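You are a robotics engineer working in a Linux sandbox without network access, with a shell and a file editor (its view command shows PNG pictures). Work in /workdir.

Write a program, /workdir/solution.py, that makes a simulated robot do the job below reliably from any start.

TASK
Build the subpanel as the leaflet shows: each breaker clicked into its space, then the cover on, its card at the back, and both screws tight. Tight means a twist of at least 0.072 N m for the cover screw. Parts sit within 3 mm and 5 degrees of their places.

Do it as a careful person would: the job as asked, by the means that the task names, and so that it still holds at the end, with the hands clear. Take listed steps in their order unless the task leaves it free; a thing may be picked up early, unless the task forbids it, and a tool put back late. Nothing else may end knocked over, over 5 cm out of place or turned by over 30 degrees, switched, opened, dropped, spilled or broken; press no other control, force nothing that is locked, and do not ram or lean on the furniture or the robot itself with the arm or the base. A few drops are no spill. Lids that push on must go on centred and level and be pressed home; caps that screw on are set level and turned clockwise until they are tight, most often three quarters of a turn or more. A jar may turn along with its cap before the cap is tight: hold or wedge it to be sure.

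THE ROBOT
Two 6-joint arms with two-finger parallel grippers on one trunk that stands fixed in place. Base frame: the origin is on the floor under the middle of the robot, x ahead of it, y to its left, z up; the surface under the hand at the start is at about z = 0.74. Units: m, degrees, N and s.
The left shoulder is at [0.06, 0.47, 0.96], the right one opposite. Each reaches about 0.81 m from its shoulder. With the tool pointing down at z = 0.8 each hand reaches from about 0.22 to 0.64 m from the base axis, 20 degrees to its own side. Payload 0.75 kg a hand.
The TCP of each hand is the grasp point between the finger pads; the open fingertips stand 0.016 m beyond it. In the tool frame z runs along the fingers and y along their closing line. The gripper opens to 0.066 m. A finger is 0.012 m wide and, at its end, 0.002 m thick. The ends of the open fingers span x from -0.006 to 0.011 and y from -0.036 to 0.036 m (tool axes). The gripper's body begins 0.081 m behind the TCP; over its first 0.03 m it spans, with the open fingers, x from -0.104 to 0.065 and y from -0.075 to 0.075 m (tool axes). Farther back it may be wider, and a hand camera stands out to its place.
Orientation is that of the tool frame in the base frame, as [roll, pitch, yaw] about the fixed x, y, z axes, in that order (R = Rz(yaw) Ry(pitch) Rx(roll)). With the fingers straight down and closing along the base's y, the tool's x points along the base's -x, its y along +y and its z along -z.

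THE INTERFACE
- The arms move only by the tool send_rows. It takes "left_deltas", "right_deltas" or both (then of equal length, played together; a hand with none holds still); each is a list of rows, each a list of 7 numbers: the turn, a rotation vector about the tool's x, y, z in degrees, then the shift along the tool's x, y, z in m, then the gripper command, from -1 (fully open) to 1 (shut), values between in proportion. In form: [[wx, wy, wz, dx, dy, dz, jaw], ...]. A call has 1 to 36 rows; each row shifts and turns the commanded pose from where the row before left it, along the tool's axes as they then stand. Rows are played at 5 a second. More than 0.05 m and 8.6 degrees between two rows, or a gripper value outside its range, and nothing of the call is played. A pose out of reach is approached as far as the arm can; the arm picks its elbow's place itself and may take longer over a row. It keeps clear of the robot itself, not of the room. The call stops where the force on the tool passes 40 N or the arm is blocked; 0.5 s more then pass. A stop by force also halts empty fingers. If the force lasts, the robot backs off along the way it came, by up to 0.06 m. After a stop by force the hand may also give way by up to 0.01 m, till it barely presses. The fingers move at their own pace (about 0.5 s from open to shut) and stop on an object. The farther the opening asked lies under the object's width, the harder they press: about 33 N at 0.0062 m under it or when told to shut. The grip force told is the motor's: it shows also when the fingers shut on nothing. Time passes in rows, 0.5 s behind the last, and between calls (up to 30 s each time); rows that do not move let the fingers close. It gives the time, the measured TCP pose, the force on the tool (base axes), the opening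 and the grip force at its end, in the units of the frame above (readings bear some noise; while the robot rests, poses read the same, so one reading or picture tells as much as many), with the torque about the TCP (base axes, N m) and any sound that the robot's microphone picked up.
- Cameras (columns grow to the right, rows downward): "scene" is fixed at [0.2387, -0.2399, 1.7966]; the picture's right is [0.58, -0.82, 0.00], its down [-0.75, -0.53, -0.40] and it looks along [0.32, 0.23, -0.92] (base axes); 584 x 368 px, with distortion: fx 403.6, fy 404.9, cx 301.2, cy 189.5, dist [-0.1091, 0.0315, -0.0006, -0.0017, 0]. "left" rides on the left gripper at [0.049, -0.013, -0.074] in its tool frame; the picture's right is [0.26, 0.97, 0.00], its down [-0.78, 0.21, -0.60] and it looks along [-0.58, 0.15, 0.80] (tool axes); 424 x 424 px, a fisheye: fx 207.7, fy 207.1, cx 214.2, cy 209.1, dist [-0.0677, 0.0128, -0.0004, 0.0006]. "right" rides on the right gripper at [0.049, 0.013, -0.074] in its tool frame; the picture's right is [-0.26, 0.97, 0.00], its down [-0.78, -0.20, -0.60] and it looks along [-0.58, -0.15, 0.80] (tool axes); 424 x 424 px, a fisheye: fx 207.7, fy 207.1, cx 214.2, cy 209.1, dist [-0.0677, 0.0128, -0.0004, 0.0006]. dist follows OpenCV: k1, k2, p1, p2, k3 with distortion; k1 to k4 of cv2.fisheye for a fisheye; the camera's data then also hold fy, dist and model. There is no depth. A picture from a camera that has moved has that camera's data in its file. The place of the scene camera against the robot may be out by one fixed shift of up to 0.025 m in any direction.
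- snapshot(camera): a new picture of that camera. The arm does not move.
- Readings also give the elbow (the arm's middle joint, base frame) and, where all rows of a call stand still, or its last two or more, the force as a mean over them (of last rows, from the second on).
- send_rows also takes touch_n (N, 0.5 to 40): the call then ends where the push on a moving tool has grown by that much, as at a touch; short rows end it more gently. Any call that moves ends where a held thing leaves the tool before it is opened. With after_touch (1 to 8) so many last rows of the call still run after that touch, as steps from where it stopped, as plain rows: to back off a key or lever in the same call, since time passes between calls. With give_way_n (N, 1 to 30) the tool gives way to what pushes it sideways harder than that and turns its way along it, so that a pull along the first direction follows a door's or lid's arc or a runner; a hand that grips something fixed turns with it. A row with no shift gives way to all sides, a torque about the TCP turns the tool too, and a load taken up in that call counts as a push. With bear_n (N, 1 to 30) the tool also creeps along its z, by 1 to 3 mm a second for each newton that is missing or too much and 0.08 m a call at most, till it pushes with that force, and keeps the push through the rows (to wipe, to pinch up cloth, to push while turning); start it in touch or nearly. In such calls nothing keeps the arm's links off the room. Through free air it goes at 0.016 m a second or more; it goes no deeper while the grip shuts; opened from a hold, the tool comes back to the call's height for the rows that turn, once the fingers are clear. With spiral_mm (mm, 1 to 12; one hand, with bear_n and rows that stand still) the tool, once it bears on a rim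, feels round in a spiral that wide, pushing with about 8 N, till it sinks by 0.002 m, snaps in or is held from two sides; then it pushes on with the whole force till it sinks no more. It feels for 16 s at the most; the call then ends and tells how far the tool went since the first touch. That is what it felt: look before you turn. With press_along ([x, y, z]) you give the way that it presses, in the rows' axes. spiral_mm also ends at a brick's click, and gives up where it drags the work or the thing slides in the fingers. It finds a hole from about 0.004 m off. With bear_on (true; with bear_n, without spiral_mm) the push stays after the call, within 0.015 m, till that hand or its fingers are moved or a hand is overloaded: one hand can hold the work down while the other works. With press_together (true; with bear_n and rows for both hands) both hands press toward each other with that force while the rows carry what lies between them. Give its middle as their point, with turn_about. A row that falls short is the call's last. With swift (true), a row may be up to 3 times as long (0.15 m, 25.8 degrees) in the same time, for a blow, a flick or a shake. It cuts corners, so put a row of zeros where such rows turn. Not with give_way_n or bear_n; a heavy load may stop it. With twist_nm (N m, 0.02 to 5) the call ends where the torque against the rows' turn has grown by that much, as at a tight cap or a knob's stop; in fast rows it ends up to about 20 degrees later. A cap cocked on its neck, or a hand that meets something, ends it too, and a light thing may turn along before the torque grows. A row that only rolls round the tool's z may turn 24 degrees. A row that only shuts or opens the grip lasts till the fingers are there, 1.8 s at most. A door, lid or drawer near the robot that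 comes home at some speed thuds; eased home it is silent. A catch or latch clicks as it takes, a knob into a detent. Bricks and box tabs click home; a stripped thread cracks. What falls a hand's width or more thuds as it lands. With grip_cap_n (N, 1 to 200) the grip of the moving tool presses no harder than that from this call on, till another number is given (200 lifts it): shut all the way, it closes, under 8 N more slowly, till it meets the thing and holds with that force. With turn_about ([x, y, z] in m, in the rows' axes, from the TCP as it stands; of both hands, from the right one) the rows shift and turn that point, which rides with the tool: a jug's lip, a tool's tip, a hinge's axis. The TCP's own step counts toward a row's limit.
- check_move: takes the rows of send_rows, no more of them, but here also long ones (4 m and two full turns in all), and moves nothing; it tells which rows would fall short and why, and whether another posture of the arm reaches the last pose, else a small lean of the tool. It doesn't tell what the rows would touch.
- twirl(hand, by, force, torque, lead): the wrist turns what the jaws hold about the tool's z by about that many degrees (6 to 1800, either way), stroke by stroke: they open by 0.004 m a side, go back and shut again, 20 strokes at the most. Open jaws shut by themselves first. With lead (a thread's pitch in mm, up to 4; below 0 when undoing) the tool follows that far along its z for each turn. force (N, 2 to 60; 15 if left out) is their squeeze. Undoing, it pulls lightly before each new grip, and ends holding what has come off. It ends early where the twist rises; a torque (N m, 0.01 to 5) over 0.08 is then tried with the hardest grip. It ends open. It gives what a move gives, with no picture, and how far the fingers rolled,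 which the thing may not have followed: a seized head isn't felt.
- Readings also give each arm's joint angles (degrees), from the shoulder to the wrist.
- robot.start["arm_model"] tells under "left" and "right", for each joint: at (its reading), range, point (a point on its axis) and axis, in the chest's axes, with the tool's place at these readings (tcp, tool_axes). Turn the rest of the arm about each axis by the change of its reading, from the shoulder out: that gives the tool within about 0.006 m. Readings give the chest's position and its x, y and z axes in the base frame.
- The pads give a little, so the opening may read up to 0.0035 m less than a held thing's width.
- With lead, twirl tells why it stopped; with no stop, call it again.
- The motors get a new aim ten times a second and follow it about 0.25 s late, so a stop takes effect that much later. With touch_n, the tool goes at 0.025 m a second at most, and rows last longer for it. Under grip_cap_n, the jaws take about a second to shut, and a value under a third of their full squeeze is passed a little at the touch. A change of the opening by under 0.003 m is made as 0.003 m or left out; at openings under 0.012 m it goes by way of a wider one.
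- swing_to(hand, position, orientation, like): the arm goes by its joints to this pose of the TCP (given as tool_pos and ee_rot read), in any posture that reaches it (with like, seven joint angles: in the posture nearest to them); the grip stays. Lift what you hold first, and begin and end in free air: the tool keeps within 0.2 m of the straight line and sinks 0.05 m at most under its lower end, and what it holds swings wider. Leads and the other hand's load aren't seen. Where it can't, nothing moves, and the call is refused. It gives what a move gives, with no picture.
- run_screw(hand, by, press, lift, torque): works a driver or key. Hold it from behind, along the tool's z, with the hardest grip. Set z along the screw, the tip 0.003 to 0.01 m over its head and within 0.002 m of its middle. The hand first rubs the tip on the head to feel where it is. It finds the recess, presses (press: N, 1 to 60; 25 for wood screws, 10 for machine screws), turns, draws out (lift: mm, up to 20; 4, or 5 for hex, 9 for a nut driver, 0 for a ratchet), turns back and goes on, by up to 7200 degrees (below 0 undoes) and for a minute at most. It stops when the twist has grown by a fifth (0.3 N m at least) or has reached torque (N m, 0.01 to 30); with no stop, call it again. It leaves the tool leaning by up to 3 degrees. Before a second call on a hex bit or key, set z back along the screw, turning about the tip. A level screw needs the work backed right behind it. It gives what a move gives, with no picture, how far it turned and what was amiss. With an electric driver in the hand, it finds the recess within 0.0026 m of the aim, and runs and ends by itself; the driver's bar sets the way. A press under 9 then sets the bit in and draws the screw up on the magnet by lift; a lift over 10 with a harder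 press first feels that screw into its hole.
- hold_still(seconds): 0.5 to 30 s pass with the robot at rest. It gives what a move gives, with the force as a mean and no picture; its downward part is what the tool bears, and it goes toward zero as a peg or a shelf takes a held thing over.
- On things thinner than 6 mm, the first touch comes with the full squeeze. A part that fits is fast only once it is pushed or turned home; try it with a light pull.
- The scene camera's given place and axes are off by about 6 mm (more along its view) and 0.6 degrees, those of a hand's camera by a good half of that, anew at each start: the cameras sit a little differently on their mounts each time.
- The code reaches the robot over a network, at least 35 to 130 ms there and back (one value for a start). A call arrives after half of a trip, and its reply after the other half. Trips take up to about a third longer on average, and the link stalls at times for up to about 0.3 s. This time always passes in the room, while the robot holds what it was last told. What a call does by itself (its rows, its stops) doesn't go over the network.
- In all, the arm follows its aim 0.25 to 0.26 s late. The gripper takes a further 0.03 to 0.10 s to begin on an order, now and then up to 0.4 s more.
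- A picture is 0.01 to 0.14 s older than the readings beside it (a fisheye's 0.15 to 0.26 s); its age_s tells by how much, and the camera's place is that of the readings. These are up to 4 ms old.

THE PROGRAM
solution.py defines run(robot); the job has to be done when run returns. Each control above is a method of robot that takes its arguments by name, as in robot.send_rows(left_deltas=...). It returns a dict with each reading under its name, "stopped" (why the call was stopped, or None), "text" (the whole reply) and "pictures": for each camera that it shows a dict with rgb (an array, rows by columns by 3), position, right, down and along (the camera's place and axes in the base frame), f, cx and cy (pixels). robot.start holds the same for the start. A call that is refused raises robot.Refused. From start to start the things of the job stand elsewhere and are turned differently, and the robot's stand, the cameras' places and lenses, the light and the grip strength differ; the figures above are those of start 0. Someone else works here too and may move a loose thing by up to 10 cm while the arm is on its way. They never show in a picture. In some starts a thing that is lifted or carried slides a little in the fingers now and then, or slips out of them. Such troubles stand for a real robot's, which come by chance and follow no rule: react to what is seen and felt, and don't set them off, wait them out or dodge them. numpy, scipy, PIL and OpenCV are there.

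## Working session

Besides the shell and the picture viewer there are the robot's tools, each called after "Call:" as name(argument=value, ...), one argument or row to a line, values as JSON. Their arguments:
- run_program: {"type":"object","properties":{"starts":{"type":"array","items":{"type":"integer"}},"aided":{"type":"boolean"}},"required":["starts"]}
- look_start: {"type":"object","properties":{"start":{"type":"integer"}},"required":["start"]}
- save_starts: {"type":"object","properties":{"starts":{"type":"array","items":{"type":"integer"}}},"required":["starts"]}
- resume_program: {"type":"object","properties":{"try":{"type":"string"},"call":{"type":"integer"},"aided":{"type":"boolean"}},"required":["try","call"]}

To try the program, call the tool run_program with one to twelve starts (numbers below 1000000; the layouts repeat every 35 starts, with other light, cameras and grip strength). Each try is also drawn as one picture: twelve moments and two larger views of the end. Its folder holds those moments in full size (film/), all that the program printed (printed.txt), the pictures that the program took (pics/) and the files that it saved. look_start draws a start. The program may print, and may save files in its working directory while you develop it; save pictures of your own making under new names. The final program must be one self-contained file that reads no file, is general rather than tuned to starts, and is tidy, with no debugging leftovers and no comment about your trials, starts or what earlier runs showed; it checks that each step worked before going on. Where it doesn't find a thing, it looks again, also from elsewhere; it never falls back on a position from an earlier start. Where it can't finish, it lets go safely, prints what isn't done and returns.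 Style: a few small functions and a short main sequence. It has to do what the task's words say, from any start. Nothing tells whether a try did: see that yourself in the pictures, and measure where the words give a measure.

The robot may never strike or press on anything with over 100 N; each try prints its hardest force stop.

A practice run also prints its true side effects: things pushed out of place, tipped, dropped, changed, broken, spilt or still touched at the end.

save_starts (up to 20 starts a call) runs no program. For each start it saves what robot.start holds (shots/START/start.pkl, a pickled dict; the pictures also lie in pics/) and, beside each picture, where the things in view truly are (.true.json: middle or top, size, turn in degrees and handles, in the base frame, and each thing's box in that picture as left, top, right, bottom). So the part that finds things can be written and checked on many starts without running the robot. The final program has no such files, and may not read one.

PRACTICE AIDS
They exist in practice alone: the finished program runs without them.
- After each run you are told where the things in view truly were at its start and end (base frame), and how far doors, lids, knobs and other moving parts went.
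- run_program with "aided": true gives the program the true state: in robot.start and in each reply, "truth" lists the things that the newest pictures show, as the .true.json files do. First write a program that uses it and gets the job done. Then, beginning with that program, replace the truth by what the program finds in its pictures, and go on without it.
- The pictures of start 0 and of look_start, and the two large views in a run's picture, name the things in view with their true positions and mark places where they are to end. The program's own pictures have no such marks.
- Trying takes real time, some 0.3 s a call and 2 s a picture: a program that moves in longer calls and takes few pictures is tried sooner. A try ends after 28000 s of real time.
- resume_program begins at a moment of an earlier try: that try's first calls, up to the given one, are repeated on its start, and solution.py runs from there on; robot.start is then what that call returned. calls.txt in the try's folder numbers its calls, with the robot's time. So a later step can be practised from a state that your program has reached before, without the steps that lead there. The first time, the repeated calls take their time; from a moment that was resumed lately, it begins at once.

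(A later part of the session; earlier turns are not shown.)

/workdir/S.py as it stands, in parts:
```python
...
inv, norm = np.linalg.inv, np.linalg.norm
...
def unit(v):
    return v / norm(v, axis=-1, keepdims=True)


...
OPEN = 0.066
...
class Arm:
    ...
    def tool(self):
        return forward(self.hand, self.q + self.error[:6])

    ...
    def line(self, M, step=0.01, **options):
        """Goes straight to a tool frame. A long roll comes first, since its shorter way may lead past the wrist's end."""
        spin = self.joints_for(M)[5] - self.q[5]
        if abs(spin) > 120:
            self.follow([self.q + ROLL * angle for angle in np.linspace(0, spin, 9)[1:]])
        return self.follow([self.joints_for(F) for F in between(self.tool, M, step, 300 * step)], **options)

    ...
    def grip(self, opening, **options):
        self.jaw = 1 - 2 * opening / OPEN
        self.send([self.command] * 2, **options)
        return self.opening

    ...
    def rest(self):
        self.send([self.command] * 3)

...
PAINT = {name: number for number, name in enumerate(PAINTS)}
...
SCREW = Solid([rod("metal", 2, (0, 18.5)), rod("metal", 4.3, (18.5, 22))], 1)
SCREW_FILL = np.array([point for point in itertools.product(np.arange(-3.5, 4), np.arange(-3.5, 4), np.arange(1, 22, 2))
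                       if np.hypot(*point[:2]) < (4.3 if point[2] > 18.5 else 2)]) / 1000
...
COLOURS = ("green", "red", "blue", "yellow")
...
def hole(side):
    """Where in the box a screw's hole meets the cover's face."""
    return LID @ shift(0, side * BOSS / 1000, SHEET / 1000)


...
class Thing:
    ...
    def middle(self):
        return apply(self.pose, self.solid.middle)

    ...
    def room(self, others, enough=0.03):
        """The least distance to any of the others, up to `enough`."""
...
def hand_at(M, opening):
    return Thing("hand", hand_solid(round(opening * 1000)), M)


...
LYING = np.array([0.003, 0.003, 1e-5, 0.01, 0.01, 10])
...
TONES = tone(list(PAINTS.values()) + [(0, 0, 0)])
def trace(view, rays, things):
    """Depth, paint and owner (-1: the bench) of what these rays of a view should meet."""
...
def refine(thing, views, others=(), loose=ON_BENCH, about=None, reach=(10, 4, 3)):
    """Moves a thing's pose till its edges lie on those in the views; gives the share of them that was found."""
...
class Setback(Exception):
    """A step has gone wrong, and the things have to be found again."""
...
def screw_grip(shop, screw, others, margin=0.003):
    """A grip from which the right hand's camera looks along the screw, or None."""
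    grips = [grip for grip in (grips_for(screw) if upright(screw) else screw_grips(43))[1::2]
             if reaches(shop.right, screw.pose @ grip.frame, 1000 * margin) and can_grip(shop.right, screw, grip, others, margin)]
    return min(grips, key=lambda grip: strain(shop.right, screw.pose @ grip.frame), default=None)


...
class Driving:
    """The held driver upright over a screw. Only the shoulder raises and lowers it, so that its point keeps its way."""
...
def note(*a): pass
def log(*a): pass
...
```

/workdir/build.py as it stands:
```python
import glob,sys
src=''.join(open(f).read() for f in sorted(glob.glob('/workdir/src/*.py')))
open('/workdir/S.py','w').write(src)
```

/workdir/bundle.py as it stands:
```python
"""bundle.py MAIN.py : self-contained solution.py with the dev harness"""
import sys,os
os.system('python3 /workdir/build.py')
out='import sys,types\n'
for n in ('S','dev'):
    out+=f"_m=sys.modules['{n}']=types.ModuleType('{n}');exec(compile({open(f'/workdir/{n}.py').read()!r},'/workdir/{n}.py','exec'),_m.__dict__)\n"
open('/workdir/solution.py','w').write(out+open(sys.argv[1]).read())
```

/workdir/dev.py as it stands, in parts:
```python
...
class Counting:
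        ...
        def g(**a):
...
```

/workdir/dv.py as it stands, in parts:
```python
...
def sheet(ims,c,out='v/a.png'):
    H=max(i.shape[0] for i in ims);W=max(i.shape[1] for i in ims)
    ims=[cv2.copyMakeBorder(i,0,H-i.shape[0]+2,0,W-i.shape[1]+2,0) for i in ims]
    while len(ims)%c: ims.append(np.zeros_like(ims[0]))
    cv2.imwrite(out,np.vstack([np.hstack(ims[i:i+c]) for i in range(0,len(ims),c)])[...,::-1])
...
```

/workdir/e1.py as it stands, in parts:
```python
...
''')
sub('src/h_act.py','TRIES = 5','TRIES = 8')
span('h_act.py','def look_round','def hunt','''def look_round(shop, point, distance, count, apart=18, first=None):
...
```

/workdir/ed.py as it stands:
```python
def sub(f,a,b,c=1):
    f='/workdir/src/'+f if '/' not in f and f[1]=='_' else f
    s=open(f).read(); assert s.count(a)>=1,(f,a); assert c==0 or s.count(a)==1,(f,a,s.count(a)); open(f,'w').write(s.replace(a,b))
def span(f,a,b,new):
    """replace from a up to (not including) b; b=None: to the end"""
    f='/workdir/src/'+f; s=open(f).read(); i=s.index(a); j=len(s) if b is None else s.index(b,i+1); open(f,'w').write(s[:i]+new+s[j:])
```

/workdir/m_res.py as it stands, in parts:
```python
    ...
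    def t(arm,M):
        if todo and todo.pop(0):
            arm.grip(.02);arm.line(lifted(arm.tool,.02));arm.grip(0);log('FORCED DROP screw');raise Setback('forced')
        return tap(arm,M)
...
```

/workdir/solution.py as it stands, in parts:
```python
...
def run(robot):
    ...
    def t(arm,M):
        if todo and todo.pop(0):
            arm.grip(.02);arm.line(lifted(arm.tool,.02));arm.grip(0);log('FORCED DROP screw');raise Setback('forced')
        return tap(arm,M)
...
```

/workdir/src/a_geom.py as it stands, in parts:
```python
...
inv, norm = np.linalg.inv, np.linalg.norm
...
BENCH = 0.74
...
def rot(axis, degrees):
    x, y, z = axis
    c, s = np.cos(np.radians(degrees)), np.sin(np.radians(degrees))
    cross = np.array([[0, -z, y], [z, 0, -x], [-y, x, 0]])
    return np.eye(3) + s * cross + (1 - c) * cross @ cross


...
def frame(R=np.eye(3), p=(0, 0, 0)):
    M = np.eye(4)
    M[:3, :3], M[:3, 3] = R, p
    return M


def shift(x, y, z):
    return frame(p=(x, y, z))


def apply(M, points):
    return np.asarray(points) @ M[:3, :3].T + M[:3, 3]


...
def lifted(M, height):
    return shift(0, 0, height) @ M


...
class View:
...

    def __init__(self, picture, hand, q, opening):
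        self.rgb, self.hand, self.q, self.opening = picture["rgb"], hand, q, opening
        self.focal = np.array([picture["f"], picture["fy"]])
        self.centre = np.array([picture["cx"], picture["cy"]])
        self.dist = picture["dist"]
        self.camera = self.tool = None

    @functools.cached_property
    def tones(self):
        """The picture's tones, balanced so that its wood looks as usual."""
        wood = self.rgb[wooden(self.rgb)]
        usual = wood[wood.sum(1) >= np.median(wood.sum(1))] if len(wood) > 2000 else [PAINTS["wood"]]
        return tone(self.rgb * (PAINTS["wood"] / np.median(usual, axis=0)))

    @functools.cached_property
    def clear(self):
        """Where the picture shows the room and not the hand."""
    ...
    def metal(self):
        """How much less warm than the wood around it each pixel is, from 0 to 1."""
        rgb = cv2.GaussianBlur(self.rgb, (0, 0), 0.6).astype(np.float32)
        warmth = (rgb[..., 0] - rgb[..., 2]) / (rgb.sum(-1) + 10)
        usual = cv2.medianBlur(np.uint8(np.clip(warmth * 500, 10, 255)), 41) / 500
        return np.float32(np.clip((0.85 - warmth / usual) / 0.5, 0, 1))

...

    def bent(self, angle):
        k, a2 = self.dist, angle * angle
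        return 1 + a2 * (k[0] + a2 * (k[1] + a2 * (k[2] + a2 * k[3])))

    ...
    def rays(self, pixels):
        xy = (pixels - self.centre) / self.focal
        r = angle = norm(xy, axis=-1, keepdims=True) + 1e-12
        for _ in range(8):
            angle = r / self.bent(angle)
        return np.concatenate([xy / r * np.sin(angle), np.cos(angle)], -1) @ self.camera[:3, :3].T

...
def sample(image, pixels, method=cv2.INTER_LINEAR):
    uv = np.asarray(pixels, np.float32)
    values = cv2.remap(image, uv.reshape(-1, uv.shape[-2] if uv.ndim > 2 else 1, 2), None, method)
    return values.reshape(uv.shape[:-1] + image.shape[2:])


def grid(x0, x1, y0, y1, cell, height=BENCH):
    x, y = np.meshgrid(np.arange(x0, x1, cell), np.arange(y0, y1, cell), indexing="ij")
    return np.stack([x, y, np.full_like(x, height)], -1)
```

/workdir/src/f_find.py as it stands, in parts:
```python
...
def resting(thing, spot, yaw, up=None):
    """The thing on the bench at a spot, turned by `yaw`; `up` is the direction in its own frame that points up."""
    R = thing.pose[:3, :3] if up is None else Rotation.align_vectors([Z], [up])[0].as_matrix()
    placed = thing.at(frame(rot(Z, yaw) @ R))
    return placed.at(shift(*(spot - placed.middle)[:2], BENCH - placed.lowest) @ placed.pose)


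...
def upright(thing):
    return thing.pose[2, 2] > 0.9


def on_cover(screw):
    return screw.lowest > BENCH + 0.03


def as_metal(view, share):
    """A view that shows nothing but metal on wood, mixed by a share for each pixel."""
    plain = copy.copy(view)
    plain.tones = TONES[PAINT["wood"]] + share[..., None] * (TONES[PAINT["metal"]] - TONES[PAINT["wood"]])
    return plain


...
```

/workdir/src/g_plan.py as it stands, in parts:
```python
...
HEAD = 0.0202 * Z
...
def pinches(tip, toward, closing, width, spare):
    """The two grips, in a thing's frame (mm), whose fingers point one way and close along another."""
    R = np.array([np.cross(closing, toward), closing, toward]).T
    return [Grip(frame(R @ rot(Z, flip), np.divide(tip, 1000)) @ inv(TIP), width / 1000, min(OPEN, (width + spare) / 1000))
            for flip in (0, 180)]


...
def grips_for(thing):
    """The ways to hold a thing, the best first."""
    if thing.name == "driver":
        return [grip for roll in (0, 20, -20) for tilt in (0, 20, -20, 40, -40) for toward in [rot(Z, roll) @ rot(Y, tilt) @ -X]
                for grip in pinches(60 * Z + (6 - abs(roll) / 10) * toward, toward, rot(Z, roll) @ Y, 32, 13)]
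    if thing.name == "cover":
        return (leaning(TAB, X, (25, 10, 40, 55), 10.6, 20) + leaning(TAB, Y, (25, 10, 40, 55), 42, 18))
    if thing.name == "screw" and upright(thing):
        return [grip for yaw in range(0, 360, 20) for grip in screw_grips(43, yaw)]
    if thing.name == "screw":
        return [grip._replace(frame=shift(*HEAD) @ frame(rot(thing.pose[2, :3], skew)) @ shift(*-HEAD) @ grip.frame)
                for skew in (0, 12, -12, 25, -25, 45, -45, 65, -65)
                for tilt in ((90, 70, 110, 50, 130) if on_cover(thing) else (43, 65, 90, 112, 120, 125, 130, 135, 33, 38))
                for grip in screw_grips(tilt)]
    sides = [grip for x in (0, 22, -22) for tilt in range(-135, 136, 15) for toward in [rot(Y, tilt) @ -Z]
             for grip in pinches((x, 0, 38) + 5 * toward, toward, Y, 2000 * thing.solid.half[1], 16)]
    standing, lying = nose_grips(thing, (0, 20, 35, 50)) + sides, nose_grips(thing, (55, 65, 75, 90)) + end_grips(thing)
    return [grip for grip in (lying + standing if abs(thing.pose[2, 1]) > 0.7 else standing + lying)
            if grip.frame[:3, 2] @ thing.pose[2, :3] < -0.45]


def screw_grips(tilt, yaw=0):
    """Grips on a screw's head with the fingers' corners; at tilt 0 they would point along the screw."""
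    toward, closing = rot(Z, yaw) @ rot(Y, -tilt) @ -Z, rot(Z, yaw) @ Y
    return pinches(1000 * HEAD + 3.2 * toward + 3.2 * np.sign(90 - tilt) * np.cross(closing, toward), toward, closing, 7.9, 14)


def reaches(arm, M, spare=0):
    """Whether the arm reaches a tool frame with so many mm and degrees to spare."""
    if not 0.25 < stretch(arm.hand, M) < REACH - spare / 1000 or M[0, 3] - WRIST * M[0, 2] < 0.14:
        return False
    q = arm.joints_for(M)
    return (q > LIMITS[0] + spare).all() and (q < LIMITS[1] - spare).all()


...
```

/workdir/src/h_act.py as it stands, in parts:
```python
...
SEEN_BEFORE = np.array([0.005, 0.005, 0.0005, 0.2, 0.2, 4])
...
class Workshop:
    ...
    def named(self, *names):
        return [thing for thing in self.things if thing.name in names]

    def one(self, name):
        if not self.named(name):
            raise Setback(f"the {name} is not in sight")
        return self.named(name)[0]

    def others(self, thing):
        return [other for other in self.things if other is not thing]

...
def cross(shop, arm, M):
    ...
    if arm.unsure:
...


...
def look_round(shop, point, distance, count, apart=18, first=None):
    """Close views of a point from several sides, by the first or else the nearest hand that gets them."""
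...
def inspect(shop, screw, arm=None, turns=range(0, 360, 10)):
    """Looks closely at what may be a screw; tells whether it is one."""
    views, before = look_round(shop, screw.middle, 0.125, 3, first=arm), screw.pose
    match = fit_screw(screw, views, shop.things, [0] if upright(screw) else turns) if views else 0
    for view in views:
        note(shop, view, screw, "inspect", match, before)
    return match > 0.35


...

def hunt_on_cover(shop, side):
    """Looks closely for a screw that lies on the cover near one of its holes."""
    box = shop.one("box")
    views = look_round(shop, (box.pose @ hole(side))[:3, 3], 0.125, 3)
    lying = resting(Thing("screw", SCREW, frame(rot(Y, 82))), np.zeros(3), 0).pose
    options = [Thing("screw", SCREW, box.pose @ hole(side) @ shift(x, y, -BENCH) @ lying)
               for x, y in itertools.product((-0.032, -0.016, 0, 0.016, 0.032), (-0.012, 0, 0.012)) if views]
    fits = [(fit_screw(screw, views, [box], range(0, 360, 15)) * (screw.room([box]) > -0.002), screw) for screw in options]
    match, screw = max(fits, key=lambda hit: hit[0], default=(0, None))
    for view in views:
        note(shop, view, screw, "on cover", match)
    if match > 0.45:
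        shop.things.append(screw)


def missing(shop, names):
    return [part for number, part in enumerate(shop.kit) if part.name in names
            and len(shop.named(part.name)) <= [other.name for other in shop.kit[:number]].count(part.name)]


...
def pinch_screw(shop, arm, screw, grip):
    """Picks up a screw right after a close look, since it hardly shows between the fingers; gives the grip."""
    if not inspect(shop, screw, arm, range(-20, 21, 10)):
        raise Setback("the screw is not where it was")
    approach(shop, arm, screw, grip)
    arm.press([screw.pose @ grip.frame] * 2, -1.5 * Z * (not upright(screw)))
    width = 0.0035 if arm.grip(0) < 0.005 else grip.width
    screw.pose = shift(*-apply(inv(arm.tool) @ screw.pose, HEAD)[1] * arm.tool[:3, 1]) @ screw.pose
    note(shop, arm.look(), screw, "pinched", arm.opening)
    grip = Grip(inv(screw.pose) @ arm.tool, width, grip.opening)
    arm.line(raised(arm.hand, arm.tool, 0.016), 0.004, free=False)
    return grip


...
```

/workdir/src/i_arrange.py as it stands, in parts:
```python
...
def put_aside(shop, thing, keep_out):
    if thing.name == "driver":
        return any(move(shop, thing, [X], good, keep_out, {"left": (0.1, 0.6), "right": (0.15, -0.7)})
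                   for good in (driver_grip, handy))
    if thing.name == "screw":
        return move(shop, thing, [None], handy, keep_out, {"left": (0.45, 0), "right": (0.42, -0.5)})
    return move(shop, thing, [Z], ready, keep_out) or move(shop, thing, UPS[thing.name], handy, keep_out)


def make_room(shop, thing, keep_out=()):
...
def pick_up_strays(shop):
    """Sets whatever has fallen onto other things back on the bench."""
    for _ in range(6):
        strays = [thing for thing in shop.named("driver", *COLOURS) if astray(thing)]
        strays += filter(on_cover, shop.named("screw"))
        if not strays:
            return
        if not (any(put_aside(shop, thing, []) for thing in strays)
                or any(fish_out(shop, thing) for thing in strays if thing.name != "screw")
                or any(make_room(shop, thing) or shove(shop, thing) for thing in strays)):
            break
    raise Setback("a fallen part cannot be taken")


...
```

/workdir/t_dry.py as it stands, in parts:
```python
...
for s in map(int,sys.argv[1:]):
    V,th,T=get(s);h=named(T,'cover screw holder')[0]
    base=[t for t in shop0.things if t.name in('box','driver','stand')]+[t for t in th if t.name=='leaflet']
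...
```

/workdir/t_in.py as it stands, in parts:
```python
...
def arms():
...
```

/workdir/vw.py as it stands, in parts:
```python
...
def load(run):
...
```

View /workdir/v/a.png

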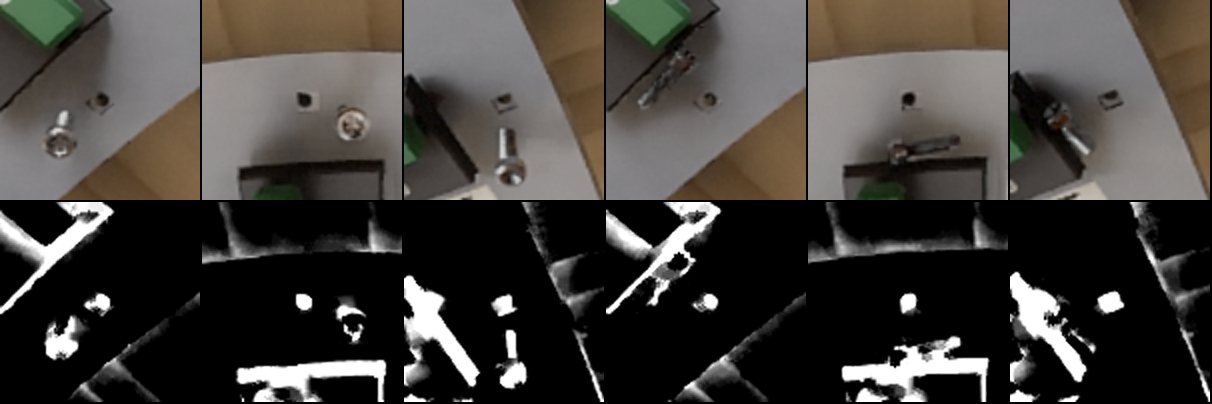

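```bash
cd /workdir && export OMP_NUM_THREADS=1 && cat > e2.py <<'EOF'
from ed import *
span('a_geom.py','''    @functools.cached_property
    def specks''','    def bent','')
span('f_find.py','def as_metal',None,'''def as_metal(view):
    """A view that shows nothing but how metallic each pixel looks."""
    plain = copy.copy(view)
    plain.tones = TONES[PAINT["wood"]] + view.metal[..., None] * (TONES[PAINT["metal"]] - TONES[PAINT["wood"]])
    return plain


def over_steel(view, box):
    """A view in which metal is whatever shows fine contrast where the bare cover should be."""
    pixels = np.stack(np.meshgrid(*[np.arange(0.5, n, 2) for n in view.rgb.shape[1::-1]]), -1)
    steel = trace(view, view.rays(pixels).reshape(-1, 3), [box])[1].reshape(pixels.shape[:2]) == PAINT["steel"]
    steel = cv2.resize(cv2.erode(np.uint8(steel), np.ones((5, 5))), view.rgb.shape[1::-1])
    light, plain = view.tones[..., 0].copy(), copy.copy(view)
    contrast = cv2.GaussianBlur(abs(cv2.GaussianBlur(light, (0, 0), 0.8) - cv2.medianBlur(np.uint8(40 * light), 15) / 40), (0, 0), 1)
    plain.metal = np.float32(np.where(steel, np.clip((contrast - 0.04) / 0.12, 0, 1), 0.25))
    return plain


def fit_screw(screw, views, others, turns):
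    """Moves a screw, turned by one of these angles, onto the metal in the views; tells how well it then matches."""
    def cover(pose, own, moves):
        return np.mean([sample(view.metal, view.pixels(apply(pose, own) + moves)).mean(1) for view in views], axis=0)
    ends = [] if upright(screw) else [np.array([0.003 * Y, -0.003 * Y, 0 * Y]) + z * Z for z in (-0.006, 0.029)]
    for span, yaws in ((0.003 if upright(screw) else 0.008, [0] if upright(screw) else turns), (0.0012, range(-8, 9, 2))):
        moves, best = grid(*[-span, 1.01 * span] * 2, span / 6, 0).reshape(-1, 1, 3), (-1, None)
        for yaw in yaws:
            pose = shift(*screw.middle) @ frame(rot(Z, yaw)) @ shift(*-screw.middle) @ screw.pose
            share = cover(pose, SCREW_FILL, moves) - 0.5 * sum(cover(pose, end, moves) for end in ends)
            best = max(best, (share.max(), shift(*moves[share.argmax(), 0]) @ pose), key=lambda hit: hit[0])
        screw.pose = best[1]
    if on_cover(screw):
        return min(cover(screw.pose, SCREW_FILL[SCREW_FILL[:, 2] // 0.0075 == third], np.zeros((1, 1, 3)))[0] for third in range(3))
    refine(screw, [as_metal(view) for view in views], others, LYING, reach=(3, 2))
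    return best[0]


def find_on_cover(views, box, side):
    """The screw, lying or standing near one of the cover's holes, that fits the views best; and how well it does."""
    views, lying = [over_steel(view, box) for view in views], lifted(resting(Thing("screw", SCREW, frame(rot(Y, 82))), np.zeros(3), 0).pose, -BENCH)
    poses = ([shift(*spot) @ lying for spot in grid(-0.048, 0.05, -0.012, 0.013, 0.012, 0).reshape(-1, 3)]
             + [shift(*spot) for spot in grid(-0.012, 0.013, -0.012, 0.013, 0.006, 0).reshape(-1, 3)])
    screws = [Thing("screw", SCREW, box.pose @ hole(side) @ pose) for pose in poses]
    return max(((fit_screw(screw, views, [box], range(0, 360, 15)) * (screw.room([box]) > -0.002), screw) for screw in screws),
               key=lambda hit: hit[0])
''')
sub('h_act.py','''    match = fit_screw(screw, views, shop.things, [0] if upright(screw) else turns) if views else 0
''','''    views = [over_steel(view, shop.one("box")) for view in views] if on_cover(screw) else views
    match = fit_screw(screw, views, shop.things, turns) if views else 0
''')
span('h_act.py','def hunt_on_cover','def missing','''def hunt_on_cover(shop, side):
    box = shop.one("box")
    views = look_round(shop, (box.pose @ hole(side))[:3, 3], 0.125, 3)
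    refine(box, views, shop.things, SEEN_BEFORE)
    match, screw = find_on_cover(views, box, side) if views else (0, None)
    for view in views:
        note(shop, view, screw, "on cover", match)
    if match > 0.45:
        shop.things.insert(0, screw)


''')
EOF
python3 e2.py && python3 build.py && cat > t_f.py <<'EOF'
from vw import *
import time
V=load('047_start54');ims=[];ims2=[]
G=[[v for v in V if 'on cover' in v.tag][k:k+3] for k in range(0,21,3)]
for k,views in enumerate(G):
  box=[t for t in views[0].things if t.name=='box'][0];refine(box,views,[],SEEN_BEFORE)
  for side in (1,-1)[:2 if k<2 else 1]:
    t0=time.time();m,s=find_on_cover(views,box,side);t=min([t for t in views[0].truth if t['name']=='cover screw'],key=lambda t:norm(t['centre']-s.middle))
    print(k,side,round(m,2),upright(s),((t['centre']-s.middle)*1e3).round(1),t['tilt'],s.pose[:3,2].round(2),round(time.time()-t0,1))
    if k<2 and side==1:
      for v in views:
        spot=(box.pose@hole(1))[:3,3]
        h=50;sc=2;u=np.clip(np.round(v.pixels(spot)).astype(int),h,423-h);cut=lambda a:cv2.resize(a[u[1]-h:u[1]+h,u[0]-h:u[0]+h],None,fx=sc,fy=sc,interpolation=cv2.INTER_CUBIC)
        im=cut((255*(v.rgb/255.)**.7).astype(np.uint8))
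        for p in v.pixels(apply(s.pose,SCREW.points[::3])): cv2.circle(im,tuple(np.round((p-u+h+.5)*sc-.5).astype(int).tolist()),0,(0,255,0),-1)
        ims.append(im);ims2.append(cut(np.uint8(255*over_steel(v,box).metal)[...,None].repeat(3,2)))
sheet(ims+ims2,6)
EOF
rm -f v/a.png; python3 t_f.py
```

```text
0 1 0.94 True [-0.9  0.1  0.7] 0 [-0.    0.01  1.  ] 7.9
0 -1 0.17 False [ 86.  257.3   6.9] 0 [ 0.97 -0.21  0.14] 7.9
1 1 0.67 False [ 0.4 -0.1 -0. ] 82 [ 0.99 -0.07  0.14] 8.5
1 -1 0.17 False [ 78.2 247.4  -1.3] 82 [0.99 0.05 0.14] 7.4
2 1 0.67 False [0.8 0.4 0.2] 82 [0.99 0.03 0.14] 7.7
3 1 0.72 False [ 0.5 -0.1  0. ] 82 [ 0.99 -0.07  0.14] 6.2
4 1 0.62 False [0.5 0.4 0. ] 82 [ 0.99 -0.    0.14] 6.9
5 1 0.52 False [0.7 0.1 0. ] 82 [ 0.98 -0.11  0.14] 7.3
6 1 0.67 False [-1.5  0.6  0.3] 82 [-0.99  0.    0.14] 7.2
```

View /workdir/v/a.png

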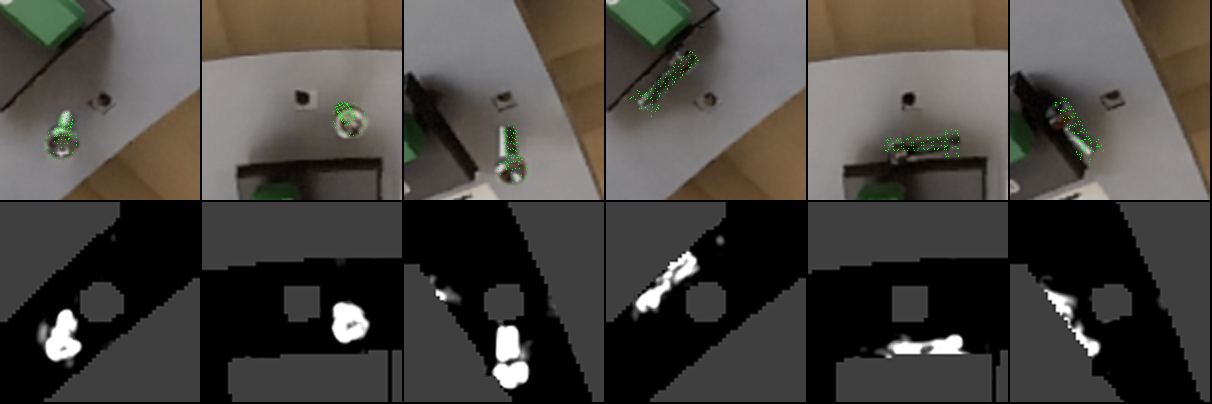

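```bash
cd /workdir && export OMP_NUM_THREADS=1 && cat > e2.py <<'EOF'
from ed import *
span('g_plan.py','''    if thing.name == "screw":
        return [grip._replace''','    sides = [','''    if thing.name == "screw":
        tilts = (90, 70, 110) if on_cover(thing) else (43, 65, 90, 112, 120, 125, 130, 135, 33, 38)
        return [grip._replace(frame=shift(*HEAD) @ frame(rot(thing.pose[2, :3], skew)) @ shift(*-HEAD) @ grip.frame)
                for skew in (0, 12, -12, 25, -25, 45, -45, 65, -65) for tilt in tilts for grip in screw_grips(tilt)] + end_to_end(thing)
''')
sub('g_plan.py','def reaches(','''def end_to_end(screw):
    """Grips on both ends of a lying screw, for one that lies along something."""
    down = -screw.pose[2, :3]
    closing = unit(Z - down[2] * down)
    return [grip for aside in (0, 3, -3, 5, -5) for tilt in (0, 20, -20) for grip in pinches(
        11 * Z + (2.7 - abs(tilt) / 10) * down + aside * np.cross(closing, down), rot(closing, tilt) @ down, closing, 22, 10)]


def reaches(''')
sub('h_act.py','''    screw.pose = shift(*-apply(inv(arm.tool) @ screw.pose, HEAD)[1] * arm.tool[:3, 1]) @ screw.pose
''','''    centring = apply(inv(grip.frame), HEAD)[1] - apply(inv(arm.tool) @ screw.pose, HEAD)[1]
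    screw.pose = shift(*centring * arm.tool[:3, 1]) @ screw.pose
''')
sub('i_arrange.py','''        strays += filter(on_cover, shop.named("screw"))
''','''        strays += [screw for screw in shop.named("screw") if on_cover(screw) and not upright(screw)]
''')
EOF
python3 e2.py && python3 build.py && cat > t_f.py <<'EOF'
import warnings;warnings.simplefilter('ignore')
from t_in import *
import time,S
shop=arms();S.log=lambda *a:None
V=load('047_start54')
G=[[v for v in V if 'on cover' in v.tag][k:k+3] for k in range(0,21,3)]
for k in (0,1,5,6):
    views=G[k];box=[t for t in views[0].things if t.name=='box'][0];m,s=find_on_cover(views,box,1)
    shop.things=[s]+views[0].things[1:];got=[]
    S.take=lambda s,a,b,g:got.append((a.hand,g.width,(b.pose@g.frame)[:3,2].round(2),(b.pose@g.frame)[:3,1].round(2),round(1e3*hand_at(b.pose@g.frame,g.opening).room([box],.01),1))) or g;S.put=lambda s,a,b,g,p:got.append((p.middle.round(2),p.pose[2,:3].round(1)))
    t=time.time();print(k,screw_grip(shop,s,shop.others(s)) is not None if upright(s) else put_aside(shop,s,[]),*got,round(time.time()-t))
EOF
python3 t_f.py
```

```text
0 True 0
1 True ('right', 0.022, array([-0.03, -0.34, -0.94]), array([-1.  ,  0.07,  0.  ]), np.float64(0.7)) (array([ 0.42, -0.5 ,  0.74]), array([-1. ,  0. ,  0.1])) 0
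5 True ('right', 0.022, array([-0.02, -0.34, -0.94]), array([-1.  ,  0.07,  0.  ]), np.float64(0.7)) (array([ 0.42, -0.5 ,  0.74]), array([-1. , -0. ,  0.1])) 0
6 True ('right', 0.022, array([-0.04, -0.34, -0.94]), array([-0.99,  0.11,  0.  ]), np.float64(0.7)) (array([ 0.42, -0.5 ,  0.74]), array([-1. ,  0. ,  0.1])) 0
```

```bash
cd /workdir && export OMP_NUM_THREADS=1 && ls -la --time-style=full-iso runs/047_start54/{solution.py,log.txt,cp_in-1.pkl,survey0.pkl,film.png} | cut -c20-; cat > m_drop.py <<'EOF'
import S,dev,os
from dev import *
START=int(os.getcwd().split('start')[-1].split('_')[0]) if 'start' in os.getcwd() else 0
rng=np.random.default_rng(START)
TODO={72:set(rng.choice(7,3,replace=False).tolist()),75:set(rng.choice(7,3,replace=False).tolist()),79:set(rng.choice(7,3,replace=False).tolist()),80:{'cover','screw','driver'},84:{'screw','driver'}}.get(START,set())
def drop(arm,M,what):
    arm.line(M);o=arm.opening;arm.grip(min(OPEN,o+.02));arm.rest();arm.line(lifted(arm.tool,.02));arm.grip(0);log('FORCED DROP',what,M[:3,3],arm.opening)
    raise Setback('forced drop')
def patch():
    click_in,lower_cover,aim,tap=S.click_in,S.lower_cover,S.Driving.aim,S.tap_in
    todo=TODO
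    def c(shop,breaker,grip,seat):
        n=7-sum(k.name in COLOURS for k in shop.kit)
        if n in todo:
            todo.remove(n);drop(shop.right,shift(rng.uniform(-.03,.04),rng.uniform(-.06,.04),rng.uniform(0,.02))@shop.right.tool,breaker.name)
        return click_in(shop,breaker,grip,seat)
    def l(shop,cover,grip):
        if 'cover' in todo:
            todo.remove('cover');drop(shop.left,shift(rng.uniform(-.01,.04),rng.uniform(0,.1),.01)@shop.left.tool,'cover')
        return lower_cover(shop,cover,grip)
    def a(self,offset):
        if 'driver' in todo:
            todo.remove('driver');drop(self.arm,shift(.01,rng.uniform(-.02,.02),0)@self.arm.tool,'driver')
        return aim(self,offset)
    def t(arm,M):
        if 'screw' in todo:
            todo.remove('screw');drop(arm,shift(rng.uniform(-.015,.015),0,.012)@arm.tool@frame(rot(Y,10)),'screw')
        return tap(arm,M)
    S.click_in,S.lower_cover,S.Driving.aim,S.tap_in=c,l,a,t
@guarded
def run(robot):
    patch()
    S.run(robot)
EOF
python3 bundle.py m_drop.py
```

```text
agent   679091 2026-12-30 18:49:31.246162576 +0000 runs/047_start54/cp_in-1.pkl
agent  1603725 1970-01-01 00:00:00.000000000 +0000 runs/047_start54/film.png
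agent    21414 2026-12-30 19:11:47.594218940 +0000 runs/047_start54/log.txt
agent   126670 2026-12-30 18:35:20.632847214 +0000 runs/047_start54/solution.py
agent 13642313 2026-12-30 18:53:21.414172284 +0000 runs/047_start54/survey0.pkl
```

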